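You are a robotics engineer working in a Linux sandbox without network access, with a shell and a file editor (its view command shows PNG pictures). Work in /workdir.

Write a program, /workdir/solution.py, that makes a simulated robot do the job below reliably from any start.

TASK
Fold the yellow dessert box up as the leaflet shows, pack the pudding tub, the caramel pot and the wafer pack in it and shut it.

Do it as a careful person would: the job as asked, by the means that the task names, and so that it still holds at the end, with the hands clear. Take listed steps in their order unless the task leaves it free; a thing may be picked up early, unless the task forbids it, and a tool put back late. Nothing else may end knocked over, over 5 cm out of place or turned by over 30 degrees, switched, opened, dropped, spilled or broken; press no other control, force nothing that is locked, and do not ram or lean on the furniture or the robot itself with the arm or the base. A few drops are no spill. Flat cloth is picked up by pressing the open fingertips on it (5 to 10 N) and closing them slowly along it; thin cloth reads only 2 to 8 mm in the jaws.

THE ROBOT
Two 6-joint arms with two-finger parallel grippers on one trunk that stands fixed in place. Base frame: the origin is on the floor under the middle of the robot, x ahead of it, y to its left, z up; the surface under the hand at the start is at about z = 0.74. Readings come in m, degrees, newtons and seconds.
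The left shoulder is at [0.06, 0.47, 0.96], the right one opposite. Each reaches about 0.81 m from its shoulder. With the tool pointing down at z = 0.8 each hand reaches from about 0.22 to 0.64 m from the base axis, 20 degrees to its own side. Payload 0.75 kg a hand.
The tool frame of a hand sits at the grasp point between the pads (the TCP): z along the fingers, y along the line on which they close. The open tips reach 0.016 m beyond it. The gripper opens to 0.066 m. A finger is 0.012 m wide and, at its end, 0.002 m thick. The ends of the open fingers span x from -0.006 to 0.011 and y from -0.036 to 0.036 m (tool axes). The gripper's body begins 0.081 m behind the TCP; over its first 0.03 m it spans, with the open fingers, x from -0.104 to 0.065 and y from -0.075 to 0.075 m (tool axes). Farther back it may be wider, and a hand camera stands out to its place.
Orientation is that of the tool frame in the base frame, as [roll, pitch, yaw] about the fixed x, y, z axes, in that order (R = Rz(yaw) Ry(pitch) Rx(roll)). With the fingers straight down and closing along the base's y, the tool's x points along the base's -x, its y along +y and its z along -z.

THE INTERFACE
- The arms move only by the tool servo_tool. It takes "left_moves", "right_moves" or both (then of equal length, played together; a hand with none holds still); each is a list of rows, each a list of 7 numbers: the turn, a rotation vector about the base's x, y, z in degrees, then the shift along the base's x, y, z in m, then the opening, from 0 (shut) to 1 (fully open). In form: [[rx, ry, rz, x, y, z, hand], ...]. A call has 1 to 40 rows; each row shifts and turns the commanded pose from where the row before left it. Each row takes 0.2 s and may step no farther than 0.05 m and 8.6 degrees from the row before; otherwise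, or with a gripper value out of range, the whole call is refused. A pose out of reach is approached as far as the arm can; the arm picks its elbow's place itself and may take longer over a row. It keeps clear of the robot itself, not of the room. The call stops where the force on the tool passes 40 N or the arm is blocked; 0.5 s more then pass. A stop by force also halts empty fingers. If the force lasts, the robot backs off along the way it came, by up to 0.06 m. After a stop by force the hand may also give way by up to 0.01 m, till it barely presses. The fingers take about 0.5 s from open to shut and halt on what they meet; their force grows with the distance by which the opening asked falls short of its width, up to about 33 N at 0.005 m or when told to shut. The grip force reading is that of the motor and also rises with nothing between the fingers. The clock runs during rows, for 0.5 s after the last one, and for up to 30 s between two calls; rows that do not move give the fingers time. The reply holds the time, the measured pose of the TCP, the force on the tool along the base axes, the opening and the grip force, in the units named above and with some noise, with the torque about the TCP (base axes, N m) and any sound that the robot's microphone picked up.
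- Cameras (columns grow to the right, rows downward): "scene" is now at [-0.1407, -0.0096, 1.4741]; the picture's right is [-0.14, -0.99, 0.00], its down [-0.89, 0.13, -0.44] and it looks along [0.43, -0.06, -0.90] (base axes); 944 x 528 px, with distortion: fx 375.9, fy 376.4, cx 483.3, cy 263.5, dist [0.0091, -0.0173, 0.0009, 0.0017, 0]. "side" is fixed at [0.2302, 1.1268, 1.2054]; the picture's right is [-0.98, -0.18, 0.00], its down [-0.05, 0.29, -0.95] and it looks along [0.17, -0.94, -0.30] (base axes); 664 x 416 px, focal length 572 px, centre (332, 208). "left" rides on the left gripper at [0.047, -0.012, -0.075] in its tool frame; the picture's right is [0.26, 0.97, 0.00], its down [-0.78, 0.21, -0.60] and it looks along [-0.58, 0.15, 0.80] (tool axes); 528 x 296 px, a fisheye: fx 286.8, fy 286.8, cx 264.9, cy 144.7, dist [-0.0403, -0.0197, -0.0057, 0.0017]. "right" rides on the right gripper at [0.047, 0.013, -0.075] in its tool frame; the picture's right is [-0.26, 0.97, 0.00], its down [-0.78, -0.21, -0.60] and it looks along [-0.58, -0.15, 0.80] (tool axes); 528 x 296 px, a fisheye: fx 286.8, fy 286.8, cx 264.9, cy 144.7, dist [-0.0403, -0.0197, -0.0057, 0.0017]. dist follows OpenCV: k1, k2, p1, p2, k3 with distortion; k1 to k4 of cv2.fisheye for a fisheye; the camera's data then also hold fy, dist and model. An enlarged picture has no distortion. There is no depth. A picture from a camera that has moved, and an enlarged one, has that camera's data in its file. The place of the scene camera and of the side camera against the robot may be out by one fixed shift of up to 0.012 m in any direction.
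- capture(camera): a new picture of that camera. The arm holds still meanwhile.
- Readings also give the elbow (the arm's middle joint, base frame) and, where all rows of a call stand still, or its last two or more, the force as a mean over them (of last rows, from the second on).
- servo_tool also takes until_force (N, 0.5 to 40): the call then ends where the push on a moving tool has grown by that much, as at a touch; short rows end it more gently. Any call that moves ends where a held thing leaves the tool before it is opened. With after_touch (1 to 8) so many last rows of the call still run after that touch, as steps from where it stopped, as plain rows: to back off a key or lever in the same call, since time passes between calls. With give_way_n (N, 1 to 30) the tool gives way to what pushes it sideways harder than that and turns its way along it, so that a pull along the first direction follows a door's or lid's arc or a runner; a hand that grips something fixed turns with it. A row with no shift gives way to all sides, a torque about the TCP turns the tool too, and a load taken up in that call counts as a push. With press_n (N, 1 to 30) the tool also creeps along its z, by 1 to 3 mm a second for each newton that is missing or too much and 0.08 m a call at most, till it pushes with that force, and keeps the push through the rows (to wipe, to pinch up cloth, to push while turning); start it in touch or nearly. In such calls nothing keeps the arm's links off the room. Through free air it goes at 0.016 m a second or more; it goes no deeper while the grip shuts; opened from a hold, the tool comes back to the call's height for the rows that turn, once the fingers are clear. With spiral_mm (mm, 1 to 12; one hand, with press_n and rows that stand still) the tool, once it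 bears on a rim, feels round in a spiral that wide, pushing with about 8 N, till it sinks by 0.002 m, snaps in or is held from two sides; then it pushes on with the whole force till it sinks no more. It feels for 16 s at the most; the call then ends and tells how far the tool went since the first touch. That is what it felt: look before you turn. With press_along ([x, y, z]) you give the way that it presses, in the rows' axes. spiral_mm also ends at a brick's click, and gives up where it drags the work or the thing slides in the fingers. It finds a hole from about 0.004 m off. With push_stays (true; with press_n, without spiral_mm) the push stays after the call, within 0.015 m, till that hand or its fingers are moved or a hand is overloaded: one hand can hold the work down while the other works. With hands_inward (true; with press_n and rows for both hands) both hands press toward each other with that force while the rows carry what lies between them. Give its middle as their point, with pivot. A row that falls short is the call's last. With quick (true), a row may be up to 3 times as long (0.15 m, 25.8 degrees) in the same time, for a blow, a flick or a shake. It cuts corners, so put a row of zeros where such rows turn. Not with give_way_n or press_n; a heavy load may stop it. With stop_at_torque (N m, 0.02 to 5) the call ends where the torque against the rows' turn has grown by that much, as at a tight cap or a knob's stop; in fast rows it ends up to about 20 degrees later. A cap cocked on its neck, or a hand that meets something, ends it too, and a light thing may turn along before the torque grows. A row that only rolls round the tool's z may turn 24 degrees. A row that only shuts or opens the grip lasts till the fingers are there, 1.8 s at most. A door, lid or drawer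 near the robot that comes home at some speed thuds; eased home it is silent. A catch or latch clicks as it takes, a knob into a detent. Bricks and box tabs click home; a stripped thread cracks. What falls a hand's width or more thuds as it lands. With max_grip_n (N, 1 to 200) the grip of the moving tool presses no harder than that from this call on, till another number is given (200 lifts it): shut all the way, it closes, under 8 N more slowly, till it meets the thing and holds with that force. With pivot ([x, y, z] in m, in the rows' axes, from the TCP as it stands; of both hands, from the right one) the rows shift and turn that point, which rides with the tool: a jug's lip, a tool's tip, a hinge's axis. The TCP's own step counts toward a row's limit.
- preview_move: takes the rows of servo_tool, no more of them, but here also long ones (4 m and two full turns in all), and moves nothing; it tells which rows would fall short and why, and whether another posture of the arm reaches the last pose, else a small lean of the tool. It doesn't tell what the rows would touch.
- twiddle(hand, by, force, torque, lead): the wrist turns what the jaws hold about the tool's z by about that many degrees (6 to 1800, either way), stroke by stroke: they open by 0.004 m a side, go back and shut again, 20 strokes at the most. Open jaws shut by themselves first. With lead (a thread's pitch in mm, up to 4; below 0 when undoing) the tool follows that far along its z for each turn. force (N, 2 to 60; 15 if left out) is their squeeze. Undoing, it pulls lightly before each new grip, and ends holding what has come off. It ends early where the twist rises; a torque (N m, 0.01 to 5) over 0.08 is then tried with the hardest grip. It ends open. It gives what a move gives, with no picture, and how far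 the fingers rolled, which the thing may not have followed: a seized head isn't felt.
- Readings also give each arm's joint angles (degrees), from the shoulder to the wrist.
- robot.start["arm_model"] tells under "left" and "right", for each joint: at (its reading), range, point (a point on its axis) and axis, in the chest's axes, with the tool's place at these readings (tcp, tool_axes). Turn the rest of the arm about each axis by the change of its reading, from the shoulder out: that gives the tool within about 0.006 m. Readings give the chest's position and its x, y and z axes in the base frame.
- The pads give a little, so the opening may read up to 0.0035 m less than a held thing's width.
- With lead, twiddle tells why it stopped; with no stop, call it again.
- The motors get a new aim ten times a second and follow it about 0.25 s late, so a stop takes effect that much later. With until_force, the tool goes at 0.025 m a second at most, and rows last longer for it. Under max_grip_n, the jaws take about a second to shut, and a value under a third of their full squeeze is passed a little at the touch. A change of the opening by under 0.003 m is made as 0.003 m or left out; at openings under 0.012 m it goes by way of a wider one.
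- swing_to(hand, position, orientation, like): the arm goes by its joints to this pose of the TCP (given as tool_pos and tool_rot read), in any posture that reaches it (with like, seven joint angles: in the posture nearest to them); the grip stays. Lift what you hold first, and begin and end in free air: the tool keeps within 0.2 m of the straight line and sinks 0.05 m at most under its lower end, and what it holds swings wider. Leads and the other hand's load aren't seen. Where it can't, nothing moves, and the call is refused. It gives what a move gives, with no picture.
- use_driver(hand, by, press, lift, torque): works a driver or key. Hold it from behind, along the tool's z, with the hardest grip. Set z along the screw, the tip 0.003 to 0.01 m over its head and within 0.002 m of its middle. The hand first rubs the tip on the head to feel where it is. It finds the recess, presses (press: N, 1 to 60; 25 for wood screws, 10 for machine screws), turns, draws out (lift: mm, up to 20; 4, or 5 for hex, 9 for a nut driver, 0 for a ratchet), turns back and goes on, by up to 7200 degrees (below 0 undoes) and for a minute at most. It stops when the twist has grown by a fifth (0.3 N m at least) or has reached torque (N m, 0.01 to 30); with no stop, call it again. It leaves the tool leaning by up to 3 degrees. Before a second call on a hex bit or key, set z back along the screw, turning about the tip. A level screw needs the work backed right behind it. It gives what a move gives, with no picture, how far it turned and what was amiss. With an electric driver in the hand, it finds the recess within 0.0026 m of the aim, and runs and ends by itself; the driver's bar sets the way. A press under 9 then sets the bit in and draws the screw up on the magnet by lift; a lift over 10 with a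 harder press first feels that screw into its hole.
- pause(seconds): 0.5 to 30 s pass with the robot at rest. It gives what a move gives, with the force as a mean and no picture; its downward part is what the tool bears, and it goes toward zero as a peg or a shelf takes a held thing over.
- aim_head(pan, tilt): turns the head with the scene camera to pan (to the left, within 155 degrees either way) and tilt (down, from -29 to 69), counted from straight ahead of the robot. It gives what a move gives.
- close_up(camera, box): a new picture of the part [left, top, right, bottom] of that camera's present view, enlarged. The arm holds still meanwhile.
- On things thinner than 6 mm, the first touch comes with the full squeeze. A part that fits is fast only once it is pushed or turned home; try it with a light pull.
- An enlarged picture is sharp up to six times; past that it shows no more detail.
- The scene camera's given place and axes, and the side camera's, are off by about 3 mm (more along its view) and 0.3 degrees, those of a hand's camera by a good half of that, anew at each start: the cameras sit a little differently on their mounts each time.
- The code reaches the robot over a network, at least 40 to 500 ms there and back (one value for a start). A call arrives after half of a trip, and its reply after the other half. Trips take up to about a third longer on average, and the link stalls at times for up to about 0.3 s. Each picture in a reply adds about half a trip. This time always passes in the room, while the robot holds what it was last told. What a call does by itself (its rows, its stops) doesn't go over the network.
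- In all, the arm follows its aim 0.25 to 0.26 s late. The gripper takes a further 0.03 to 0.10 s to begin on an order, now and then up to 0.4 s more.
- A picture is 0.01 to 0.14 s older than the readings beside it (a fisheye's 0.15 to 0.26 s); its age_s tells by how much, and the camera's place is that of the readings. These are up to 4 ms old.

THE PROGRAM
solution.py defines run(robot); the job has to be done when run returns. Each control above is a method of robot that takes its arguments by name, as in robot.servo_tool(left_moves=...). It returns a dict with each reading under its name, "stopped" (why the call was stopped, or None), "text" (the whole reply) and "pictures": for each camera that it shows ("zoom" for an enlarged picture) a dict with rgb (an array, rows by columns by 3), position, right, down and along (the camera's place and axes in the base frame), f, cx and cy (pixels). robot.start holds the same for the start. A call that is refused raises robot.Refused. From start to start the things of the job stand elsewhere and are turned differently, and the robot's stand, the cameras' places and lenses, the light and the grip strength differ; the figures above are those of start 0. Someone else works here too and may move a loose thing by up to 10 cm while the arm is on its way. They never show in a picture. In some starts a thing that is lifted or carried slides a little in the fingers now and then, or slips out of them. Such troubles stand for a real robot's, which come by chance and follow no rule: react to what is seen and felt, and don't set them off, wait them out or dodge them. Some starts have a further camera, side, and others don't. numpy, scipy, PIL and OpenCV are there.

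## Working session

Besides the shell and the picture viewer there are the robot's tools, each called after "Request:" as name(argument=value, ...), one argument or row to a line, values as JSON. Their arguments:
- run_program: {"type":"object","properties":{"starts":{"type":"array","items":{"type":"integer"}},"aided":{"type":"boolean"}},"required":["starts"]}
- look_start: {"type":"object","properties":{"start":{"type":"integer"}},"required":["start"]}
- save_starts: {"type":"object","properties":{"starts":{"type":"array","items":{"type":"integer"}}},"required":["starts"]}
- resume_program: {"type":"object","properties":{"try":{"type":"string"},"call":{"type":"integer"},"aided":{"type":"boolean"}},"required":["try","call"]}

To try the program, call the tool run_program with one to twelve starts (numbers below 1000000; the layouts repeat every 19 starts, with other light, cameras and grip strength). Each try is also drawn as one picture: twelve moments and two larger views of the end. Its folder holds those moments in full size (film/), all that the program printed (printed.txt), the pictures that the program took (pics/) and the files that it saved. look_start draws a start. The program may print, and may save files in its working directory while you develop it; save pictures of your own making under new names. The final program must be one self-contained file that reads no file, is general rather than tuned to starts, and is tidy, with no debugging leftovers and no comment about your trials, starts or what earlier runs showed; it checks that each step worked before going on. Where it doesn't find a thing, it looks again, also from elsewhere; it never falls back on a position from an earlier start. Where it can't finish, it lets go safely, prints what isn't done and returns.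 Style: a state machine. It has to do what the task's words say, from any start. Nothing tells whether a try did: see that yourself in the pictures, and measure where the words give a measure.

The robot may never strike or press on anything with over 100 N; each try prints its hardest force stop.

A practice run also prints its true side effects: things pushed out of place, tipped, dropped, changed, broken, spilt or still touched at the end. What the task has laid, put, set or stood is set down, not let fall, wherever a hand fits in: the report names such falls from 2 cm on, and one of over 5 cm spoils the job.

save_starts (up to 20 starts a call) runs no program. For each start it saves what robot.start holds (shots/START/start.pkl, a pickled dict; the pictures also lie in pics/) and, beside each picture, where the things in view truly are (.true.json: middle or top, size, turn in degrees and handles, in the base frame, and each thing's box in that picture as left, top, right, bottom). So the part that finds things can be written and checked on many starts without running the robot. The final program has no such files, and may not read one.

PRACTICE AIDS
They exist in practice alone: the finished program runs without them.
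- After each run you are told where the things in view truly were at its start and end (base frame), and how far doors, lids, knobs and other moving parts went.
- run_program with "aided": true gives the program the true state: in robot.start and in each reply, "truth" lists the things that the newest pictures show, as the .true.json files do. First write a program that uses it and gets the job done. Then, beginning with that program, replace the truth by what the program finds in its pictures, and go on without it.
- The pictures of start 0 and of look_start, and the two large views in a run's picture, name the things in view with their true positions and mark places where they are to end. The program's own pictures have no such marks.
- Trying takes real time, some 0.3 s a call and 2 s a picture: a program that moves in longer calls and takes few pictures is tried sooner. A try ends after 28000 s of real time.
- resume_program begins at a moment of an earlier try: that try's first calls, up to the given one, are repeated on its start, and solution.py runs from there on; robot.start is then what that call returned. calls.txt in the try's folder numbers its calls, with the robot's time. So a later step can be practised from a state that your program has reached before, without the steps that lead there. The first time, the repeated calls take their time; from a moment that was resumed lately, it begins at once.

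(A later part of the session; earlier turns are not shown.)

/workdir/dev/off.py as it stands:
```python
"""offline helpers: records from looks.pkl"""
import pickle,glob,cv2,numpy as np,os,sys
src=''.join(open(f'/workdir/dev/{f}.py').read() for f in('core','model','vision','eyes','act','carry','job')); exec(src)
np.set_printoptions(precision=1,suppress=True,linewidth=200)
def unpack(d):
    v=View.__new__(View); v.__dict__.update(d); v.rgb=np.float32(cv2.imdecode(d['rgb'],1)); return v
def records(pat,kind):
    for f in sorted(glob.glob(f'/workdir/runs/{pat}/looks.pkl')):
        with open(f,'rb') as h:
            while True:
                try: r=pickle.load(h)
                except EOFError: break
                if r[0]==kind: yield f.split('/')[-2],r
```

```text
truly, at the end (base frame, m): yellow dessert box middle [0.389, 0.002, 0.757], turned 179.0 degrees; pudding tub middle [0.339, 0.002, 0.775], turned 93.0 degrees; yellow dessert box inside top [0.389, 0.0, 0.759], turned 179.0 degrees; caramel pot middle [0.387, -0.025, 0.775], turned 45.0 degrees; wafer pack middle [0.436, -0.005, 0.775], turned 90.0 degrees; yellow dessert box wall top middle [0.389, 0.065, 0.806], turned to 86.4 degrees (shut 90.0, open 0.0); yellow dessert box right front ear middle [0.327, 0.066, 0.782], turned to 89.6 degrees (shut 90.0, open 0.0); yellow dessert box front wall middle [0.389, 0.069, 0.782], turned to 89.4 degrees (shut 90.0, open 0.0); yellow dessert box right back ear middle [0.323, -0.06, 0.782], turned to 90.4 degrees (shut 90.0, open 0.0); yellow dessert box back wall middle [0.388, -0.066, 0.782], turned to 87.6 degrees (shut 90.0, open 0.0); yellow dessert box inner wall middle [0.389, 0.062, 0.782], turned to 92.8 degrees (shut 90.0, open 0.0); yellow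 dessert box lid flap middle [0.389, 0.057, 0.78], turned to 84.7 degrees (shut 90.0, open 0.0); yellow dessert box left front ear middle [0.452, 0.064, 0.782], turned to 89.6 degrees (shut 90.0, open 0.0); yellow dessert box left back ear middle [0.453, -0.062, 0.782], turned to 90.4 degrees (shut 90.0, open 0.0)
truly, parts that move: yellow dessert box right side turns from 90 (shut) to 0 (open) degrees: 0 at the start, 0 to 145.5 on the way, 89.8 at the end; yellow dessert box right back ear turns from 90 (shut) to 0 (open) degrees: 0 at the start, -24.2 to 169.6 on the way, 90.4 at the end; yellow dessert box right front ear turns from 90 (shut) to 0 (open) degrees: -0 at the start, -24.3 to 144.8 on the way, 89.6 at the end; yellow dessert box right lid wing turns from 90 (shut) to 0 (open) degrees: 0 at the start, 0 to 172 on the way, 93.1 at the end; yellow dessert box back wall turns from 90 (shut) to 0 (open) degrees: -0 at the start, -3.4 to 90.7 on the way, 87.6 at the end; yellow dessert box front wall turns from 90 (shut) to 0 (open) degrees: -0 at the start, -0 to 90.9 on the way, 89.4 at the end; yellow dessert box inner wall turns from 90 (shut) to 0 (open) degrees: 0 at the start, 0 to 109.5 on the way, 92.8 at the end; yellow dessert box wall top turns from 90 (shut) to 0 (open) degrees: -0 at the start, -0 to 96.6 on the way, 86.4 at the end
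pack: the fingers missed the wafer pack
The box is folded, packed and shut.
done 434 {'slide the blank over the edge': 2, 'fold wing -1': 2, 'fold wing 1': 2, 'pack the wafer pack': 2}

start 38: the program ran to its end; ended at 1019 s after 426 calls; force stops 0; side effects: none; picture: runs/077_start38/film.png
truly, at the start (base frame, m): yellow dessert box middle [0.397, -0.026, 0.757], turned 180.0 degrees; pudding tub middle [0.434, 0.217, 0.772], turned -55.0 degrees; yellow dessert box inside top [0.397, -0.028, 0.759], turned 180.0 degrees; caramel pot middle [0.306, 0.31, 0.772], turned 4.0 degrees; wafer pack middle [0.524, 0.146, 0.772], turned -74.0 degrees; yellow dessert box right side middle [0.281, -0.025, 0.757], turned to 0.0 degrees (shut 90.0, open 0.0); white prep board middle [0.397, -0.028, 0.748], turned -90.0 degrees; yellow dessert box back wall middle [0.396, -0.117, 0.757], turned to -0.0 degrees (shut 90.0, open 0.0); yellow dessert box right back ear middle [0.28, -0.115, 0.757], turned to 0.0 degrees (shut 90.0, open 0.0); yellow dessert box front wall middle [0.397, 0.065, 0.757], turned to -0.0 degrees (shut 90.0, open 0.0); yellow dessert box right front ear middle [0.282, 0.067, 0.757], turned to -0.0 degrees (shut 90.0, open 0.0); yellow dessert box wall top middle [0.398, 0.092, 0.757], turned to -0.0 degrees (shut 90.0, open 0.0); yellow dessert box left side middle [0.512, -0.027, 0.757], turned to 0.0 degrees (shut 90.0, open 0.0); yellow dessert box lid middle [0.395, -0.202, 0.757], turned to 0.0 degrees (shut 90.0, open 0.0); yellow dessert box inner wall middle [0.398, 0.119, 0.757], turned to 0.0 degrees (shut 90.0, open 0.0); yellow dessert box right lid wing middle [0.29, -0.204, 0.757], turned to 0.0 degrees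 (shut 90.0, open 0.0)
truly, at the end (base frame, m): yellow dessert box middle [0.385, 0.006, 0.757], turned -179.0 degrees; pudding tub middle [0.335, 0.004, 0.775], turned -55.0 degrees; yellow dessert box inside top [0.385, 0.004, 0.759], turned -179.0 degrees; caramel pot middle [0.387, -0.017, 0.775], turned 6.0 degrees; wafer pack middle [0.431, -0.001, 0.775], turned -88.0 degrees; yellow dessert box wall top middle [0.384, 0.069, 0.806], turned to 88.4 degrees (shut 90.0, open 0.0); yellow dessert box right front ear middle [0.322, 0.068, 0.782], turned to 89.6 degrees (shut 90.0, open 0.0); yellow dessert box front wall middle [0.384, 0.073, 0.782], turned to 89.4 degrees (shut 90.0, open 0.0); yellow dessert box right back ear middle [0.322, -0.059, 0.782], turned to 89.6 degrees (shut 90.0, open 0.0); yellow dessert box inner wall middle [0.384, 0.065, 0.782], turned to 90.8 degrees (shut 90.0, open 0.0); yellow dessert box back wall middle [0.387, -0.062, 0.782], turned to 87.5 degrees (shut 90.0, open 0.0); yellow dessert box lid flap middle [0.385, 0.061, 0.781], turned to 85.2 degrees (shut 90.0, open 0.0); yellow dessert box left front ear middle [0.447, 0.07, 0.782], turned to 89.6 degrees (shut 90.0, open 0.0); yellow dessert box left back ear middle [0.451, -0.057, 0.782], turned to 89.5 degrees (shut 90.0, open 0.0)
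truly, parts that move: yellow dessert box right side turns from 90 (shut) to 0 (open) degrees: 0 at the start, 0 to 146.2 on the way, 89.7 at the end; yellow dessert box back wall turns from 90 (shut) to 0 (open) degrees: -0 at the start, -3.3 to 90.7 on the way, 87.5 at the end; yellow dessert box right back ear turns from 90 (shut) to 0 (open) degrees: 0 at the start, -26.2 to 170 on the way, 89.6 at the end; yellow dessert box front wall turns from 90 (shut) to 0 (open) degrees: -0 at the start, -0 to 90.7 on the way, 89.4 at the end; yellow dessert box right front ear turns from 90 (shut) to 0 (open) degrees: -0 at the start, -26.3 to 142.4 on the way, 89.6 at the end; yellow dessert box wall top turns from 90 (shut) to 0 (open) degrees: -0 at the start, -0 to 96.8 on the way, 88.4 at the end; yellow dessert box left side turns from 90 (shut) to 0 (open) degrees: 0 at the start, 0 to 144.3 on the way, 89.7 at the end; yellow dessert box lid turns from 90 (shut) to 0 (open) degrees: 0 at the start, -0.3 to 94.5 on the way, 94.5 at the end
The box is folded, packed and shut.
done 426 {'fold wing -1': 2, 'fold wing 1': 2}

start 40: the program ran to its end; ended at 1121 s after 478 calls; force stops 0; side effects: none; picture: runs/077_start40/film.png
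truly, at the start (base frame, m): yellow dessert box middle [0.442, -0.164, 0.757], turned 180.0 degrees; pudding tub middle [0.337, 0.179, 0.772], turned -54.0 degrees; yellow dessert box inside top [0.442, -0.165, 0.759], turned 180.0 degrees; caramel pot middle [0.503, 0.067, 0.772], turned -61.0 degrees; wafer pack middle [0.466, 0.203, 0.772], turned 122.0 degrees; yellow dessert box right front ear middle [0.327, -0.071, 0.757], turned to -0.0 degrees (shut 90.0, open 0.0); yellow dessert box right side middle [0.327, -0.163, 0.757], turned to 0.0 degrees (shut 90.0, open 0.0); yellow dessert box right back ear middle [0.327, -0.254, 0.757], turned to 0.0 degrees (shut 90.0, open 0.0); yellow dessert box front wall middle [0.442, -0.073, 0.757], turned to -0.0 degrees (shut 90.0, open 0.0); yellow dessert box wall top middle [0.442, -0.045, 0.757], turned to -0.0 degrees (shut 90.0, open 0.0); yellow dessert box inner wall middle [0.443, -0.019, 0.757], turned to 0.0 degrees (shut 90.0, open 0.0); white prep board middle [0.442, -0.165, 0.748], turned -90.0 degrees; yellow dessert box back wall middle [0.442, -0.254, 0.757], turned to -0.0 degrees (shut 90.0, open 0.0); yellow dessert box right lid wing middle [0.337, -0.343, 0.757], turned to 0.0 degrees (shut 90.0, open 0.0); yellow dessert box left front ear middle [0.558, -0.071, 0.757], turned to -0.0 degrees (shut 90.0, open 0.0); yellow dessert box lid middle [0.442, -0.34, 0.757], turned to 0.0 degrees (shut 90.0, open 0.0)
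truly, at the end (base frame, m): yellow dessert box middle [0.395, 0.007, 0.757], turned -179.0 degrees; pudding tub middle [0.346, 0.006, 0.775], turned -53.0 degrees; yellow dessert box inside top [0.395, 0.005, 0.759], turned -179.0 degrees; caramel pot middle [0.396, -0.015, 0.775], turned -61.0 degrees; wafer pack middle [0.443, -0.001, 0.775], turned 92.0 degrees; white prep board middle [0.442, -0.165, 0.748], turned -90.0 degrees; yellow dessert box wall top middle [0.393, 0.07, 0.806], turned to 85.2 degrees (shut 90.0, open 0.0); yellow dessert box right front ear middle [0.331, 0.069, 0.782], turned to 89.6 degrees (shut 90.0, open 0.0); yellow dessert box front wall middle [0.393, 0.074, 0.782], turned to 89.4 degrees (shut 90.0, open 0.0); yellow dessert box right back ear middle [0.332, -0.058, 0.782], turned to 90.1 degrees (shut 90.0, open 0.0); yellow dessert box inner wall middle [0.393, 0.067, 0.782], turned to 93.9 degrees (shut 90.0, open 0.0); yellow dessert box back wall middle [0.396, -0.061, 0.782], turned to 87.5 degrees (shut 90.0, open 0.0); yellow dessert box lid flap middle [0.393, 0.062, 0.783], turned to 85.9 degrees (shut 90.0, open 0.0); yellow dessert box left front ear middle [0.455, 0.072, 0.782], turned to 89.6 degrees (shut 90.0, open 0.0)
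truly, parts that move: yellow dessert box right front ear turns from 90 (shut) to 0 (open) degrees: -0 at the start, -28 to 140.5 on the way, 89.6 at the end; yellow dessert box right side turns from 90 (shut) to 0 (open) degrees: 0 at the start, 0 to 147 on the way, 89.7 at the end; yellow dessert box right back ear turns from 90 (shut) to 0 (open) degrees: 0 at the start, -28 to 171.5 on the way, 90.1 at the end; yellow dessert box front wall turns from 90 (shut) to 0 (open) degrees: -0 at the start, -0 to 90.9 on the way, 89.4 at the end; yellow dessert box wall top turns from 90 (shut) to 0 (open) degrees: -0 at the start, -0 to 96.6 on the way, 85.2 at the end; yellow dessert box inner wall turns from 90 (shut) to 0 (open) degrees: 0 at the start, 0 to 109.5 on the way, 93.9 at the end; yellow dessert box back wall turns from 90 (shut) to 0 (open) degrees: -0 at the start, -3.4 to 90.7 on the way, 87.5 at the end; yellow dessert box right lid wing turns from 90 (shut) to 0 (open) degrees: 0 at the start, -0.3 to 172 on the way, 91.6 at the end
The box is folded, packed and shut.
done 478 {'clear space': 3, 'fold wing -1': 2, 'fold wing 1': 2}

start 42: the program ran to its end; ended at 1198 s after 461 calls; force stops 0; side effects: none; picture: runs/077_start42/film.png
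truly, at the start (base frame, m): yellow dessert box middle [0.437, -0.106, 0.757], turned -179.0 degrees; pudding tub middle [0.381, 0.14, 0.772], turned 100.0 degrees; yellow dessert box inside top [0.437, -0.107, 0.759], turned -179.0 degrees; caramel pot middle [0.467, 0.185, 0.772], turned 122.0 degrees; wafer pack middle [0.543, 0.254, 0.772], turned -172.0 degrees; yellow dessert box right side middle [0.322, -0.107, 0.757], turned to 0.0 degrees (shut 90.0, open 0.0); yellow dessert box right front ear middle [0.321, -0.015, 0.757], turned to -0.0 degrees (shut 90.0, open 0.0); yellow dessert box inner wall middle [0.435, 0.039, 0.757], turned to 0.0 degrees (shut 90.0, open 0.0); yellow dessert box right back ear middle [0.323, -0.197, 0.757], turned to 0.0 degrees (shut 90.0, open 0.0); yellow dessert box wall top middle [0.436, 0.012, 0.757], turned to -0.0 degrees (shut 90.0, open 0.0); yellow dessert box front wall middle [0.436, -0.015, 0.757], turned to -0.0 degrees (shut 90.0, open 0.0); white prep board middle [0.437, -0.107, 0.748], turned -89.0 degrees; yellow dessert box back wall middle [0.438, -0.196, 0.757], turned to -0.0 degrees (shut 90.0, open 0.0); yellow dessert box right lid wing middle [0.335, -0.286, 0.757], turned to 0.0 degrees (shut 90.0, open 0.0); yellow dessert box left front ear middle [0.552, -0.012, 0.757], turned to -0.0 degrees (shut 90.0, open 0.0); yellow dessert box lid middle [0.44, -0.282, 0.757], turned to 0.0 degrees (shut 90.0, open 0.0)
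truly, at the end (base frame, m): yellow dessert box middle [0.39, 0.003, 0.757], turned -179.0 degrees; pudding tub middle [0.342, 0.003, 0.775], turned 87.0 degrees; yellow dessert box inside top [0.39, 0.001, 0.759], turned -179.0 degrees; caramel pot middle [0.388, -0.019, 0.775], turned 64.0 degrees; wafer pack middle [0.438, -0.004, 0.775], turned -90.0 degrees; yellow dessert box wall top middle [0.388, 0.066, 0.806], turned to 81.0 degrees (shut 90.0, open 0.0); white prep board middle [0.437, -0.107, 0.748], turned -89.0 degrees; yellow dessert box right front ear middle [0.326, 0.065, 0.782], turned to 89.6 degrees (shut 90.0, open 0.0); yellow dessert box front wall middle [0.388, 0.069, 0.782], turned to 89.5 degrees (shut 90.0, open 0.0); yellow dessert box right back ear middle [0.327, -0.062, 0.782], turned to 90.7 degrees (shut 90.0, open 0.0); yellow dessert box inner wall middle [0.388, 0.062, 0.783], turned to 98.0 degrees (shut 90.0, open 0.0); yellow dessert box back wall middle [0.391, -0.065, 0.782], turned to 87.6 degrees (shut 90.0, open 0.0); yellow dessert box lid flap middle [0.388, 0.058, 0.783], turned to 86.1 degrees (shut 90.0, open 0.0); yellow dessert box left front ear middle [0.451, 0.068, 0.782], turned to 89.6 degrees (shut 90.0, open 0.0); yellow dessert box left back ear middle [0.456, -0.059, 0.782], turned to 90.7 degrees (shut 90.0, open 0.0)
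truly, parts that move: yellow dessert box right side turns from 90 (shut) to 0 (open) degrees: 0 at the start, -0.7 to 148.2 on the way, 89.8 at the end; yellow dessert box right front ear turns from 90 (shut) to 0 (open) degrees: -0 at the start, -31.7 to 142.4 on the way, 89.6 at the end; yellow dessert box inner wall turns from 90 (shut) to 0 (open) degrees: 0 at the start, 0 to 110.6 on the way, 98 at the end; yellow dessert box right back ear turns from 90 (shut) to 0 (open) degrees: 0 at the start, -31.7 to 169.3 on the way, 90.7 at the end; yellow dessert box wall top turns from 90 (shut) to 0 (open) degrees: -0 at the start, -0 to 96.7 on the way, 81 at the end; yellow dessert box front wall turns from 90 (shut) to 0 (open) degrees: -0 at the start, -0 to 91.2 on the way, 89.5 at the end; yellow dessert box back wall turns from 90 (shut) to 0 (open) degrees: -0 at the start, -2.9 to 90.7 on the way, 87.6 at the end; yellow dessert box right lid wing turns from 90 (shut) to 0 (open) degrees: 0 at the start, 0 to 172 on the way, 93.6 at the end
clear_space: the caramel pot is no longer where it was
The box is folded, packed and shut.
done 461 {'clear space': 3, 'fold wing -1': 2, 'fold wing 1': 2}

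start 45: the program ran to its end; ended at 1338 s after 479 calls; force stops 0; side effects: none; picture: runs/077_start45/film.png
truly, at the start (base frame, m): yellow dessert box middle [0.432, -0.17, 0.757], turned -179.0 degrees; pudding tub middle [0.285, 0.152, 0.772], turned 169.0 degrees; yellow dessert box inside top [0.432, -0.171, 0.759], turned -179.0 degrees; caramel pot middle [0.552, 0.053, 0.772], turned -151.0 degrees; wafer pack middle [0.37, 0.185, 0.772], turned -141.0 degrees; yellow dessert box inner wall middle [0.431, -0.025, 0.757], turned to 0.0 degrees (shut 90.0, open 0.0); yellow dessert box right side middle [0.316, -0.171, 0.757], turned to 0.0 degrees (shut 90.0, open 0.0); yellow dessert box wall top middle [0.431, -0.052, 0.757], turned to -0.0 degrees (shut 90.0, open 0.0); yellow dessert box right front ear middle [0.316, -0.078, 0.757], turned to -0.0 degrees (shut 90.0, open 0.0); yellow dessert box right back ear middle [0.317, -0.261, 0.757], turned to 0.0 degrees (shut 90.0, open 0.0); yellow dessert box front wall middle [0.431, -0.079, 0.757], turned to -0.0 degrees (shut 90.0, open 0.0); white prep board middle [0.432, -0.171, 0.748], turned -89.0 degrees; yellow dessert box back wall middle [0.433, -0.26, 0.757], turned to -0.0 degrees (shut 90.0, open 0.0); yellow dessert box right lid wing middle [0.329, -0.35, 0.757], turned to 0.0 degrees (shut 90.0, open 0.0); yellow dessert box left front ear middle [0.547, -0.076, 0.757], turned to -0.0 degrees (shut 90.0, open 0.0); yellow dessert box lid middle [0.434, -0.346, 0.757], turned to 0.0 degrees (shut 90.0, open 0.0)
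truly, at the end (base frame, m): yellow dessert box middle [0.391, 0.011, 0.757], turned -179.0 degrees; pudding tub middle [0.344, 0.012, 0.775], turned 172.0 degrees; yellow dessert box inside top [0.391, 0.009, 0.759], turned -179.0 degrees; caramel pot middle [0.39, -0.01, 0.775], turned 178.0 degrees; wafer pack middle [0.439, 0.002, 0.775], turned -89.0 degrees; white prep board middle [0.432, -0.171, 0.748], turned -89.0 degrees; yellow dessert box wall top middle [0.39, 0.075, 0.806], turned to 81.1 degrees (shut 90.0, open 0.0); yellow dessert box right front ear middle [0.328, 0.073, 0.782], turned to 89.6 degrees (shut 90.0, open 0.0); yellow dessert box front wall middle [0.39, 0.078, 0.782], turned to 89.5 degrees (shut 90.0, open 0.0); yellow dessert box inner wall middle [0.39, 0.071, 0.783], turned to 98.0 degrees (shut 90.0, open 0.0); yellow dessert box lid flap middle [0.39, 0.066, 0.781], turned to 85.0 degrees (shut 90.0, open 0.0); yellow dessert box right back ear middle [0.328, -0.053, 0.782], turned to 90.9 degrees (shut 90.0, open 0.0); yellow dessert box left front ear middle [0.452, 0.076, 0.782], turned to 89.6 degrees (shut 90.0, open 0.0); yellow dessert box back wall middle [0.392, -0.056, 0.782], turned to 87.7 degrees (shut 90.0, open 0.0)
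truly, parts that move: yellow dessert box inner wall turns from 90 (shut) to 0 (open) degrees: 0 at the start, 0 to 109.5 on the way, 98 at the end; yellow dessert box right side turns from 90 (shut) to 0 (open) degrees: 0 at the start, 0 to 148.7 on the way, 89.8 at the end; yellow dessert box wall top turns from 90 (shut) to 0 (open) degrees: -0 at the start, -0 to 96.6 on the way, 81.1 at the end; yellow dessert box right front ear turns from 90 (shut) to 0 (open) degrees: -0 at the start, -33.4 to 142.1 on the way, 89.6 at the end; yellow dessert box right back ear turns from 90 (shut) to 0 (open) degrees: 0 at the start, -33.4 to 172 on the way, 90.9 at the end; yellow dessert box front wall turns from 90 (shut) to 0 (open) degrees: -0 at the start, -0 to 91.1 on the way, 89.5 at the end; yellow dessert box back wall turns from 90 (shut) to 0 (open) degrees: -0 at the start, -2.5 to 90.7 on the way, 87.7 at the end; yellow dessert box right lid wing turns from 90 (shut) to 0 (open) degrees: 0 at the start, 0 to 172 on the way, 94 at the end
clear_space: the pudding tub is no longer where it was
The box is folded, packed and shut.
done 479 {'clear space': 4, 'fold wing -1': 2, 'fold wing 1': 2}

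start 46: the program ran to its end; ended at 1060 s after 432 calls; force stops 0; side effects: none; picture: runs/077_start46/film.png
truly, at the start (base frame, m): yellow dessert box middle [0.44, -0.095, 0.757], turned -180.0 degrees; pudding tub middle [0.313, 0.216, 0.772], turned -112.0 degrees; yellow dessert box inside top [0.44, -0.097, 0.759], turned -180.0 degrees; caramel pot middle [0.404, 0.122, 0.772], turned 0.0 degrees; wafer pack middle [0.429, 0.258, 0.772], turned -105.0 degrees; yellow dessert box back wall middle [0.441, -0.186, 0.757], turned to -0.0 degrees (shut 90.0, open 0.0); yellow dessert box right back ear middle [0.325, -0.186, 0.757], turned to 0.0 degrees (shut 90.0, open 0.0); yellow dessert box right side middle [0.324, -0.096, 0.757], turned to 0.0 degrees (shut 90.0, open 0.0); white prep board middle [0.44, -0.097, 0.748], turned -90.0 degrees; yellow dessert box lid middle [0.441, -0.272, 0.757], turned to 0.0 degrees (shut 90.0, open 0.0); yellow dessert box right lid wing middle [0.336, -0.275, 0.757], turned to 0.0 degrees (shut 90.0, open 0.0); yellow dessert box front wall middle [0.44, -0.004, 0.757], turned to -0.0 degrees (shut 90.0, open 0.0); yellow dessert box right front ear middle [0.324, -0.003, 0.757], turned to -0.0 degrees (shut 90.0, open 0.0); yellow dessert box left back ear middle [0.556, -0.185, 0.757], turned to 0.0 degrees (shut 90.0, open 0.0); yellow dessert box left side middle [0.556, -0.095, 0.757], turned to 0.0 degrees (shut 90.0, open 0.0); yellow dessert box wall top middle [0.44, 0.023, 0.757], turned to -0.0 degrees (shut 90.0, open 0.0)
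truly, at the end (base frame, m): yellow dessert box middle [0.387, 0.007, 0.757], turned -179.0 degrees; pudding tub middle [0.34, 0.006, 0.775], turned -111.0 degrees; yellow dessert box inside top [0.388, 0.006, 0.759], turned -179.0 degrees; caramel pot middle [0.389, -0.014, 0.775], turned 0.0 degrees; wafer pack middle [0.435, 0.002, 0.775], turned -88.0 degrees; yellow dessert box wall top middle [0.386, 0.071, 0.806], turned to 86.1 degrees (shut 90.0, open 0.0); yellow dessert box right front ear middle [0.324, 0.069, 0.782], turned to 89.6 degrees (shut 90.0, open 0.0); yellow dessert box front wall middle [0.386, 0.074, 0.782], turned to 89.4 degrees (shut 90.0, open 0.0); yellow dessert box inner wall middle [0.386, 0.067, 0.782], turned to 93.0 degrees (shut 90.0, open 0.0); white prep board middle [0.44, -0.096, 0.748], turned -90.0 degrees; yellow dessert box right back ear middle [0.325, -0.058, 0.782], turned to 89.6 degrees (shut 90.0, open 0.0); yellow dessert box lid flap middle [0.386, 0.062, 0.78], turned to 84.7 degrees (shut 90.0, open 0.0); yellow dessert box back wall middle [0.389, -0.06, 0.782], turned to 87.6 degrees (shut 90.0, open 0.0); yellow dessert box left front ear middle [0.448, 0.072, 0.782], turned to 89.6 degrees (shut 90.0, open 0.0)
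truly, parts that move: yellow dessert box back wall turns from 90 (shut) to 0 (open) degrees: -0 at the start, -3.4 to 90.7 on the way, 87.6 at the end; yellow dessert box right back ear turns from 90 (shut) to 0 (open) degrees: 0 at the start, -28.7 to 168.9 on the way, 89.6 at the end; yellow dessert box right side turns from 90 (shut) to 0 (open) degrees: 0 at the start, 0 to 147.3 on the way, 89.8 at the end; yellow dessert box lid turns from 90 (shut) to 0 (open) degrees: 0 at the start, -0.3 to 95 on the way, 95 at the end; yellow dessert box right lid wing turns from 90 (shut) to 0 (open) degrees: 0 at the start, 0 to 172 on the way, 92.2 at the end; yellow dessert box front wall turns from 90 (shut) to 0 (open) degrees: -0 at the start, -0 to 90.9 on the way, 89.4 at the end; yellow dessert box right front ear turns from 90 (shut) to 0 (open) degrees: -0 at the start, -28.7 to 141.3 on the way, 89.6 at the end; yellow dessert box left back ear turns from 90 (shut) to 0 (open) degrees: 0 at the start, -24.1 to 172 on the way, 94.1 at the end
The box is folded, packed and shut.
done 432 {'clear space': 2, 'fold wing -1': 2, 'fold wing 1': 2}

start 49: the program ran to its end; ended at 1100 s after 459 calls; force stops 0; side effects: none; picture: runs/077_start49/film.png
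truly, at the start (base frame, m): yellow dessert box middle [0.4, -0.128, 0.757], turned 180.0 degrees; pudding tub middle [0.362, 0.103, 0.772], turned 132.0 degrees; yellow dessert box inside top [0.4, -0.13, 0.759], turned 180.0 degrees; caramel pot middle [0.455, 0.245, 0.772], turned 68.0 degrees; wafer pack middle [0.348, 0.205, 0.772], turned 177.0 degrees; yellow dessert box right side middle [0.284, -0.128, 0.757], turned to 0.0 degrees (shut 90.0, open 0.0); yellow dessert box right front ear middle [0.284, -0.036, 0.757], turned to -0.0 degrees (shut 90.0, open 0.0); yellow dessert box front wall middle [0.4, -0.038, 0.757], turned to -0.0 degrees (shut 90.0, open 0.0); yellow dessert box wall top middle [0.4, -0.01, 0.757], turned to -0.0 degrees (shut 90.0, open 0.0); white prep board middle [0.4, -0.13, 0.748], turned -90.0 degrees; yellow dessert box inner wall middle [0.4, 0.017, 0.757], turned to 0.0 degrees (shut 90.0, open 0.0); yellow dessert box right back ear middle [0.285, -0.219, 0.757], turned to 0.0 degrees (shut 90.0, open 0.0); yellow dessert box back wall middle [0.4, -0.219, 0.757], turned to -0.0 degrees (shut 90.0, open 0.0); yellow dessert box left side middle [0.516, -0.128, 0.757], turned to 0.0 degrees (shut 90.0, open 0.0); yellow dessert box left front ear middle [0.516, -0.036, 0.757], turned to -0.0 degrees (shut 90.0, open 0.0); yellow dessert box left back ear middle [0.515, -0.219, 0.757], turned to 0.0 degrees (shut 90.0, open 0.0)
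truly, at the end (base frame, m): yellow dessert box middle [0.393, 0.025, 0.757], turned -179.0 degrees; pudding tub middle [0.346, 0.013, 0.775], turned 136.0 degrees; yellow dessert box inside top [0.393, 0.023, 0.759], turned -179.0 degrees; caramel pot middle [0.394, -0.002, 0.775], turned 68.0 degrees; wafer pack middle [0.44, 0.012, 0.775], turned -89.0 degrees; white prep board middle [0.4, -0.13, 0.748], turned -90.0 degrees; yellow dessert box wall top middle [0.392, 0.088, 0.806], turned to 84.2 degrees (shut 90.0, open 0.0); yellow dessert box right front ear middle [0.329, 0.087, 0.782], turned to 89.6 degrees (shut 90.0, open 0.0); yellow dessert box front wall middle [0.391, 0.091, 0.782], turned to 89.4 degrees (shut 90.0, open 0.0); yellow dessert box inner wall middle [0.392, 0.084, 0.783], turned to 94.9 degrees (shut 90.0, open 0.0); yellow dessert box lid flap middle [0.392, 0.08, 0.783], turned to 86.1 degrees (shut 90.0, open 0.0); yellow dessert box left front ear middle [0.454, 0.089, 0.782], turned to 89.6 degrees (shut 90.0, open 0.0); yellow dessert box right back ear middle [0.33, -0.04, 0.782], turned to 90.3 degrees (shut 90.0, open 0.0); yellow dessert box back wall middle [0.394, -0.043, 0.782], turned to 87.5 degrees (shut 90.0, open 0.0)
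truly, parts that move: yellow dessert box right side turns from 90 (shut) to 0 (open) degrees: 0 at the start, 0 to 149.2 on the way, 89.7 at the end; yellow dessert box right front ear turns from 90 (shut) to 0 (open) degrees: -0 at the start, -35.9 to 143 on the way, 89.6 at the end; yellow dessert box front wall turns from 90 (shut) to 0 (open) degrees: -0 at the start, -0 to 91.3 on the way, 89.4 at the end; yellow dessert box wall top turns from 90 (shut) to 0 (open) degrees: -0 at the start, -0 to 96.6 on the way, 84.2 at the end; yellow dessert box inner wall turns from 90 (shut) to 0 (open) degrees: 0 at the start, 0 to 109.7 on the way, 94.9 at the end; yellow dessert box right back ear turns from 90 (shut) to 0 (open) degrees: 0 at the start, -35.9 to 171.9 on the way, 90.3 at the end; yellow dessert box back wall turns from 90 (shut) to 0 (open) degrees: -0 at the start, -3.4 to 90.7 on the way, 87.5 at the end; yellow dessert box left side turns from 90 (shut) to 0 (open) degrees: 0 at the start, 0 to 143.3 on the way, 89.7 at the end
The box is folded, packed and shut.
done 459 {'clear space': 2, 'fold wing -1': 2, 'fold wing 1': 2}

start 55: the program ran to its end; ended at 1110 s after 470 calls; force stops 0; side effects: none; picture: runs/077_start55/film.png
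truly, at the start (base frame, m): yellow dessert box middle [0.442, -0.246, 0.757], turned 179.0 degrees; pudding tub middle [0.315, -0.075, 0.772], turned 85.0 degrees; yellow dessert box inside top [0.442, -0.248, 0.759], turned 179.0 degrees; caramel pot middle [0.389, 0.128, 0.772], turned 145.0 degrees; wafer pack middle [0.468, 0.138, 0.772], turned -125.0 degrees; yellow dessert box right side middle [0.327, -0.245, 0.757], turned to 0.0 degrees (shut 90.0, open 0.0); yellow dessert box right front ear middle [0.328, -0.152, 0.757], turned to -0.0 degrees (shut 90.0, open 0.0); yellow dessert box right back ear middle [0.326, -0.335, 0.757], turned to 0.0 degrees (shut 90.0, open 0.0); white prep board middle [0.442, -0.248, 0.748], turned -91.0 degrees; yellow dessert box front wall middle [0.443, -0.155, 0.757], turned to -0.0 degrees (shut 90.0, open 0.0); yellow dessert box back wall middle [0.441, -0.337, 0.757], turned to -0.0 degrees (shut 90.0, open 0.0); yellow dessert box inner wall middle [0.444, -0.101, 0.757], turned to 0.0 degrees (shut 90.0, open 0.0); yellow dessert box wall top middle [0.444, -0.128, 0.757], turned to -0.0 degrees (shut 90.0, open 0.0); yellow dessert box right lid wing middle [0.335, -0.424, 0.757], turned to 0.0 degrees (shut 90.0, open 0.0); yellow dessert box lid middle [0.44, -0.422, 0.757], turned to 0.0 degrees (shut 90.0, open 0.0); yellow dessert box left side middle [0.558, -0.247, 0.757], turned to 0.0 degrees (shut 90.0, open 0.0)
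truly, at the end (base frame, m): yellow dessert box middle [0.394, 0.005, 0.757], turned -179.0 degrees; pudding tub middle [0.344, 0.004, 0.775], turned 57.0 degrees; yellow dessert box inside top [0.394, 0.003, 0.759], turned -179.0 degrees; caramel pot middle [0.394, -0.016, 0.775], turned 146.0 degrees; wafer pack middle [0.442, -0.003, 0.775], turned -88.0 degrees; white prep board middle [0.442, -0.247, 0.748], turned -91.0 degrees; yellow dessert box wall top middle [0.393, 0.068, 0.806], turned to 89.3 degrees (shut 90.0, open 0.0); yellow dessert box right front ear middle [0.33, 0.067, 0.782], turned to 89.6 degrees (shut 90.0, open 0.0); yellow dessert box front wall middle [0.393, 0.072, 0.782], turned to 89.4 degrees (shut 90.0, open 0.0); yellow dessert box right back ear middle [0.33, -0.059, 0.782], turned to 89.7 degrees (shut 90.0, open 0.0); yellow dessert box inner wall middle [0.393, 0.065, 0.782], turned to 89.8 degrees (shut 90.0, open 0.0); yellow dessert box back wall middle [0.395, -0.063, 0.782], turned to 87.5 degrees (shut 90.0, open 0.0); yellow dessert box lid flap middle [0.393, 0.06, 0.783], turned to 86.0 degrees (shut 90.0, open 0.0); yellow dessert box left front ear middle [0.455, 0.069, 0.782], turned to 89.6 degrees (shut 90.0, open 0.0)
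truly, parts that move: yellow dessert box right side turns from 90 (shut) to 0 (open) degrees: 0 at the start, 0 to 145.7 on the way, 89.7 at the end; yellow dessert box right front ear turns from 90 (shut) to 0 (open) degrees: -0 at the start, -24.8 to 142.2 on the way, 89.6 at the end; yellow dessert box right back ear turns from 90 (shut) to 0 (open) degrees: 0 at the start, -24.8 to 170.1 on the way, 89.7 at the end; yellow dessert box front wall turns from 90 (shut) to 0 (open) degrees: -0 at the start, -0 to 90.8 on the way, 89.4 at the end; yellow dessert box back wall turns from 90 (shut) to 0 (open) degrees: -0 at the start, -3.4 to 90.7 on the way, 87.5 at the end; yellow dessert box inner wall turns from 90 (shut) to 0 (open) degrees: 0 at the start, 0 to 107.8 on the way, 89.8 at the end; yellow dessert box wall top turns from 90 (shut) to 0 (open) degrees: -0 at the start, -0 to 96.7 on the way, 89.3 at the end; yellow dessert box right lid wing turns from 90 (shut) to 0 (open) degrees: 0 at the start, 0 to 172 on the way, 93.4 at the end
The box is folded, packed and shut.
done 470 {'clear space': 3, 'slide the blank over the edge': 2, 'fold wing -1': 2, 'fold wing 1': 2}

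start 43: the program ran to its end; ended at 1117 s after 465 calls; force stops 0; side effects: none; picture: runs/077_start43/film.png
truly, at the start (base frame, m): yellow dessert box middle [0.395, -0.222, 0.757], turned -180.0 degrees; pudding tub middle [0.412, 0.211, 0.765], turned 1.0 degrees; yellow dessert box inside top [0.395, -0.224, 0.759], turned -180.0 degrees; caramel pot middle [0.408, 0.004, 0.772], turned 91.0 degrees; wafer pack middle [0.351, -0.005, 0.772], turned -97.0 degrees; yellow dessert box inner wall middle [0.394, -0.077, 0.757], turned to 0.0 degrees (shut 90.0, open 0.0); yellow dessert box wall top middle [0.394, -0.104, 0.757], turned to 0.0 degrees (shut 90.0, open 0.0); yellow dessert box back wall middle [0.396, -0.313, 0.757], turned to -0.0 degrees (shut 90.0, open 0.0); yellow dessert box lid middle [0.397, -0.399, 0.757], turned to 0.0 degrees (shut 90.0, open 0.0); yellow dessert box front wall middle [0.394, -0.132, 0.757], turned to -0.0 degrees (shut 90.0, open 0.0); yellow dessert box left back ear middle [0.511, -0.312, 0.757], turned to 0.0 degrees (shut 90.0, open 0.0); yellow dessert box left lid wing middle [0.502, -0.401, 0.757], turned to 0.0 degrees (shut 90.0, open 0.0); yellow dessert box right front ear middle [0.279, -0.131, 0.757], turned to -0.0 degrees (shut 90.0, open 0.0); yellow dessert box right lid wing middle [0.292, -0.402, 0.757], turned to 0.0 degrees (shut 90.0, open 0.0); yellow dessert box lid flap middle [0.397, -0.48, 0.757], turned to 0.0 degrees (shut 90.0, open 0.0); yellow dessert box right back ear middle [0.28, -0.314, 0.757], turned to 0.0 degrees (shut 90.0, open 0.0)
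truly, at the end (base frame, m): yellow dessert box middle [0.389, 0.009, 0.757], turned -178.0 degrees; pudding tub middle [0.34, 0.005, 0.775], turned 10.0 degrees; yellow dessert box inside top [0.389, 0.007, 0.759], turned -178.0 degrees; caramel pot middle [0.389, -0.012, 0.775], turned 121.0 degrees; wafer pack middle [0.436, -0.001, 0.775], turned -87.0 degrees; white prep board middle [0.395, -0.224, 0.748], turned -90.0 degrees; yellow dessert box wall top middle [0.387, 0.073, 0.806], turned to 89.0 degrees (shut 90.0, open 0.0); yellow dessert box right front ear middle [0.325, 0.071, 0.782], turned to 89.6 degrees (shut 90.0, open 0.0); yellow dessert box front wall middle [0.387, 0.076, 0.782], turned to 89.4 degrees (shut 90.0, open 0.0); yellow dessert box inner wall middle [0.387, 0.069, 0.782], turned to 90.2 degrees (shut 90.0, open 0.0); yellow dessert box right back ear middle [0.326, -0.056, 0.782], turned to 89.8 degrees (shut 90.0, open 0.0); yellow dessert box lid flap middle [0.387, 0.064, 0.784], turned to 86.2 degrees (shut 90.0, open 0.0); yellow dessert box back wall middle [0.391, -0.058, 0.782], turned to 87.5 degrees (shut 90.0, open 0.0); yellow dessert box left front ear middle [0.449, 0.074, 0.782], turned to 89.6 degrees (shut 90.0, open 0.0)
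truly, parts that move: yellow dessert box inner wall turns from 90 (shut) to 0 (open) degrees: 0 at the start, 0 to 109.7 on the way, 90.2 at the end; yellow dessert box wall top turns from 90 (shut) to 0 (open) degrees: 0 at the start, 0 to 96.8 on the way, 89 at the end; yellow dessert box back wall turns from 90 (shut) to 0 (open) degrees: -0 at the start, -3.4 to 90.7 on the way, 87.5 at the end; yellow dessert box lid turns from 90 (shut) to 0 (open) degrees: 0 at the start, -0.4 to 93.4 on the way, 93.4 at the end; yellow dessert box front wall turns from 90 (shut) to 0 (open) degrees: -0 at the start, -0 to 91 on the way, 89.4 at the end; yellow dessert box left back ear turns from 90 (shut) to 0 (open) degrees: 0 at the start, -20 to 172 on the way, 94 at the end; yellow dessert box left lid wing turns from 90 (shut) to 0 (open) degrees: 0 at the start, 0 to 172 on the way, 91.5 at the end; yellow dessert box right front ear turns from 90 (shut) to 0 (open) degrees: -0 at the start, -29.5 to 140.1 on the way, 89.6 at the end
The box is folded, packed and shut.
done 465 {'clear space': 2, 'fold wing -1': 2, 'fold wing 1': 2, 'pack the pudding tub': 2}

start 52: the program ran to its end; ended at 1201 s after 491 calls; force stops 0; side effects: none; picture: runs/077_start52/film.png
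truly, at the start (base frame, m): yellow dessert box middle [0.387, -0.207, 0.757], turned -178.0 degrees; pudding tub middle [0.462, 0.164, 0.772], turned -69.0 degrees; yellow dessert box inside top [0.387, -0.209, 0.759], turned -178.0 degrees; caramel pot middle [0.346, 0.167, 0.772], turned 179.0 degrees; wafer pack middle [0.324, 0.101, 0.772], turned -174.0 degrees; yellow dessert box inner wall middle [0.383, -0.062, 0.757], turned to 0.0 degrees (shut 90.0, open 0.0); yellow dessert box wall top middle [0.384, -0.089, 0.757], turned to -0.0 degrees (shut 90.0, open 0.0); white prep board middle [0.387, -0.209, 0.748], turned -88.0 degrees; yellow dessert box back wall middle [0.39, -0.298, 0.757], turned to -0.0 degrees (shut 90.0, open 0.0); yellow dessert box right side middle [0.272, -0.21, 0.757], turned to 0.0 degrees (shut 90.0, open 0.0); yellow dessert box front wall middle [0.385, -0.116, 0.757], turned to -0.0 degrees (shut 90.0, open 0.0); yellow dessert box right back ear middle [0.274, -0.301, 0.757], turned to 0.0 degrees (shut 90.0, open 0.0); yellow dessert box right front ear middle [0.269, -0.118, 0.757], turned to -0.0 degrees (shut 90.0, open 0.0); yellow dessert box left side middle [0.503, -0.204, 0.757], turned to 0.0 degrees (shut 90.0, open 0.0); yellow dessert box left back ear middle [0.505, -0.294, 0.757], turned to 0.0 degrees (shut 90.0, open 0.0); yellow dessert box lid middle [0.392, -0.383, 0.757], turned to 0.0 degrees (shut 90.0, open 0.0)
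truly, at the end (base frame, m): yellow dessert box middle [0.387, 0.003, 0.757], turned -178.0 degrees; pudding tub middle [0.338, 0.0, 0.775], turned -65.0 degrees; yellow dessert box inside top [0.387, 0.002, 0.759], turned -178.0 degrees; caramel pot middle [0.392, -0.02, 0.775], turned -180.0 degrees; wafer pack middle [0.434, -0.003, 0.775], turned -88.0 degrees; white prep board middle [0.387, -0.208, 0.748], turned -88.0 degrees; yellow dessert box wall top middle [0.385, 0.067, 0.806], turned to 88.3 degrees (shut 90.0, open 0.0); yellow dessert box right back ear middle [0.324, -0.062, 0.782], turned to 90.0 degrees (shut 90.0, open 0.0); yellow dessert box right front ear middle [0.323, 0.065, 0.782], turned to 89.6 degrees (shut 90.0, open 0.0); yellow dessert box front wall middle [0.385, 0.07, 0.782], turned to 89.4 degrees (shut 90.0, open 0.0); yellow dessert box back wall middle [0.389, -0.064, 0.782], turned to 87.6 degrees (shut 90.0, open 0.0); yellow dessert box inner wall middle [0.385, 0.063, 0.782], turned to 90.9 degrees (shut 90.0, open 0.0); yellow dessert box lid flap middle [0.385, 0.059, 0.779], turned to 84.3 degrees (shut 90.0, open 0.0); yellow dessert box left front ear middle [0.447, 0.069, 0.782], turned to 89.6 degrees (shut 90.0, open 0.0); yellow dessert box left back ear middle [0.453, -0.058, 0.782], turned to 90.0 degrees (shut 90.0, open 0.0)
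truly, parts that move: yellow dessert box inner wall turns from 90 (shut) to 0 (open) degrees: 0 at the start, 0 to 108.8 on the way, 90.9 at the end; yellow dessert box wall top turns from 90 (shut) to 0 (open) degrees: -0 at the start, -0 to 96.6 on the way, 88.3 at the end; yellow dessert box back wall turns from 90 (shut) to 0 (open) degrees: -0 at the start, -3.4 to 90.7 on the way, 87.6 at the end; yellow dessert box right side turns from 90 (shut) to 0 (open) degrees: 0 at the start, 0 to 149.1 on the way, 89.8 at the end; yellow dessert box front wall turns from 90 (shut) to 0 (open) degrees: -0 at the start, -1.4 to 91 on the way, 89.4 at the end; yellow dessert box right back ear turns from 90 (shut) to 0 (open) degrees: 0 at the start, -35.2 to 172 on the way, 90 at the end; yellow dessert box right front ear turns from 90 (shut) to 0 (open) degrees: -0 at the start, -35.2 to 144.3 on the way, 89.6 at the end; yellow dessert box left side turns from 90 (shut) to 0 (open) degrees: 0 at the start, 0 to 144.7 on the way, 89.8 at the end
clear_space: the pudding tub is no longer where it was
The box is folded, packed and shut.
done 491 {'clear space': 4, 'slide the blank over the edge': 4, 'fold wing -1': 2, 'fold wing 1': 2}
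```

```bash
cd /workdir; cut -c1-330 runs/077_start29/log.txt | tail -40; ls runs/077_start29/pics | tail -20
```

```text
   cal bias [-3.  -1.2]
   board [ 429.  -171.4] 0.3 s0.83 end 0.605 [0.  0.8]
     waf(0.465,0.186) s0.85 d[1.8 1.4] car(0.583,0.137) s0.83 d[0.8 0.4] pud(0.411,0.084) s0.75 d[0.4 0. ]
[41] survey 0.429 -0.170 0.3 
     hand: waf(0.463,0.185) s0.69 d[0.4 0.4] moved[-1.4 -1. ]
[56] clear_space 0.429 -0.170 0.3 
> clear space 1
     hand: car(0.582,0.137) s0.91 d[-0.2 -0.2] moved[-0.4 -0.6]
[79] clear_space 0.429 -0.170 0.3 
     car(0.562,0.289) s0.87 d[0.  0.8]
> clear space 2
     hand: pud(0.413,0.084) s0.48 d[1.8 0. ] moved[1.4 0. ]
[96] clear_space 0.429 -0.170 0.3 
[103] overhang 0.392 -0.080 1.8 
   cal bias [-2.8  0.1]
   board [ 429.  -171.1] 0.3 s0.81 end 0.605 [-0.2 -0.2]
[141] calibrate_again 0.393 -0.080 1.8  Sn=0 Sf=0
[153] prime_side 0.399 -0.075 -1.7  Sn=0 Sf=4
> slide the blank over the edge 1
[160] overhang 0.384 -0.076 -0.8  Sn=0 Sf=5
   ! 170 row 7 (right hand):  40 N  l@[-20  40   3] e[4 1 2] F[ 2 -4  2] g0.0 r@[-106  -32   -6] e[-10   2   9] F[2 3 3] g65.6
[174] fold_sides 0.380 -0.073 0.6  Sn=0 Sf=5 FEf=-1 FEn=0 BEf=-1 BEn=1
> fold side -1 1
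[188] fold_sides 0.377 -0.072 2.7  Sn=0 Sf=6 FEf=-1 FEn=1 BEf=-1 BEn=0
> fold side -1 2
   ! 196 row 7 (right hand):  40 N  l@[-20  40   3] e[5 2 3] F[ 3 -3  2] g0.0 r@[-106  -32   -6] e[-7 -1  9] F[2 3 2] g65.1
> recover 1
[200] fold_sides 0.375 -0.070 4.0  Sn=0 Sf=6 FEf=0 FEn=0 BEf=-2 BEn=1
> fold side -1 3
   ! 206 row 6 (right hand):  40 N  l@[-20  40   3] e[3 1 2] F[ 3 -4  2] g0.0 r@[-106  -32   -6] e[-10  -2   9] F[1 3 4] g65.3
> recover 2
[210] fold_sides 0.371 -0.068 4.6  Sn=0 Sf=5 FEf=-1 FEn=1 BEf=-1 BEn=0
END fold_sides 211 505
167_right.json
167_right.png
170_scene.json
170_scene.png
171_zoom.json
171_zoom.png
184_zoom.json
184_zoom.png
192_zoom.json
192_zoom.png
193_zoom.json
193_zoom.png
207_zoom.json
207_zoom.png
223_zoom.json
223_zoom.png
236_zoom.json
236_zoom.png
247_zoom.json
247_zoom.png
```

```bash
cd /workdir; grep -n -B3 -A6 "hand:" runs/077_start34/log.txt | cut -c1-250 | head -50; cat dev/looks.py dev/ov.py
```

```text
29-[298] fold_wings 0.406 -0.050 5.7  B=36 L=21 Fl=-1 Wn=96 Wf=93
30-[307] fold_flap 0.402 -0.041 5.7  B=33 L=19 Fl=57 Wn=95 Wf=93
31-[313] bring_tray_near 0.389 -0.005 -0.8  B=39/35 L=12/18 Fl=58 Wn=92 Wf=96
32:     hand: waf(0.514,0.341) s0.91 d[0.4 0.2] moved[-0.6  0.4]
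33-[327] pack 0.390 -0.005 -0.3 d[2.1 0.4] B=29/35 L=25/18 Fl=55 Wn=97 Wf=91
34-     waf(0.444,0.334) s0.85 d[1.4 0.4] car(0.325,0.237) s0.83 d[0.8 0.6] pud(0.445,0.232) s0.75 d[-0.4 -0.6]
35-> pack the wafer pack 1
36:     hand: waf(0.443,0.334) s0.91 d[0.  0.4] moved[-1.4  0. ]
37-[344] pack 0.391 -0.003 -1.4  B=38/34 L=13/18 Fl=60/57 Wn=94 Wf=93
38-     waf(0.436,-0.009) s0.88 d[0.6 0.2] car(0.325,0.238) s0.84 d[0.8 1. ] pud(0.445,0.232) s0.76 d[-0.4 -0.2]
39:     hand: car(0.325,0.237) s0.86 d[0.2 0.4] moved[-0.6 -0.6]
40-[367] pack 0.390 -0.003 -1.4  B=37 L=14/18 Fl=58 Wn=94 Wf=93
41-     waf(0.436,-0.009) s0.78 d[0.6 0.2] car(0.386,-0.025) s0.80 d[-0.4  0.1] pud(0.445,0.232) s0.76 d[-0.4 -0.6]
42:     hand: pud(0.446,0.232) s0.80 d[ 0.  -0.6] moved[0.4 0. ]
43-[388] pack 0.390 -0.003 -1.4  B=37 L=14/18 Fl=58 Wn=94 Wf=93
44-     waf(0.436,-0.009) s0.76 d[0.6 0.2] car(0.386,-0.026) s0.60 d[-0.2 -0.3] pud(0.339,-0.002) s0.77 d[-0.7  0.3]
45-[399] shut_lid 0.391 0.006 -0.5  B=90 L=43 Fl=58
46-[432] shut_lid 0.388 0.004 -0.8  B=86 L=92 Fl=83
47-END done 434 1641
"""python looks.py RUN n1 n2 ... : montage of look pictures (with fit overlay if -o)"""
import sys,pickle,cv2,numpy as np
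run=sys.argv[1]; want=[int(a) for a in sys.argv[2:] if a.isdigit()]; ims=[]
with open(f'/workdir/runs/{run}/looks.pkl','rb') as f:
    while True:
        try: r=pickle.load(f)
        except EOFError: break
        if r[0]=='box' and r[1] in want:
            im=cv2.imdecode(r[3]['rgb'],1)[...,::-1].copy(); cv2.putText(im,f'{r[1]} {r[2]}',(5,22),0,.7,(255,255,255),2); ims.append(im)
w=min(1500//min(len(ims),2),900); ims=[cv2.resize(i,(w,int(i.shape[0]*w/i.shape[1])),interpolation=cv2.INTER_AREA) for i in ims]; h=max(i.shape[0] for i in ims)
ims=[np.pad(i,((0,h-i.shape[0]),(0,0),(0,0))) for i in ims]; c=min(len(ims),2); ims+=[ims[0]*0]*(-len(ims)%c)
cv2.imwrite('/tmp/m.png',np.vstack([np.hstack(ims[i:i+c]) for i in range(0,len(ims),c)]))
"""python ov.py RUN:n ... : look pictures with the fit (red) and the truth (blue)"""
from off import *
ims=[]
def draw(im,v,b,c):
    for o,(R,t) in zip(OUTLINES,b.places()): cv2.polylines(im,[np.int32(v.project(o@R.T+t)*8)],True,c,1,cv2.LINE_AA,3)
for a in sys.argv[1:]:
    pat,n=a.split(':')
    for run,r in records(pat,'box'):
        if r[1]!=int(n): continue
        v=unpack(r[3]); im=np.uint8(v.rgb)[...,::-1].copy(); b,m=fit_box(v,Box(**r[4]),r[5]); im2=im.copy(); draw(im2,v,b,(0,0,255))
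        print(a,m*100,{str(k):(round(Box(**r[4]).bends[k]),round(b.bends[k]),r[6] and np.round(r[6]['bends'][k])) for k in r[5]})
        ims+=[cv2.resize(i,(470,int(i.shape[0]*470/i.shape[1])),interpolation=cv2.INTER_AREA) for i in(im,im2)]
h=max(i.shape[0] for i in ims); ims=[np.pad(i,((0,h-i.shape[0]),(0,0),(0,0))) for i in ims]; c=min(len(ims),4); ims+=[ims[0]*0]*(-len(ims)%c)
cv2.imwrite('/tmp/m.png',np.vstack([np.hstack(ims[i:i+c]) for i in range(0,len(ims),c)]))
```

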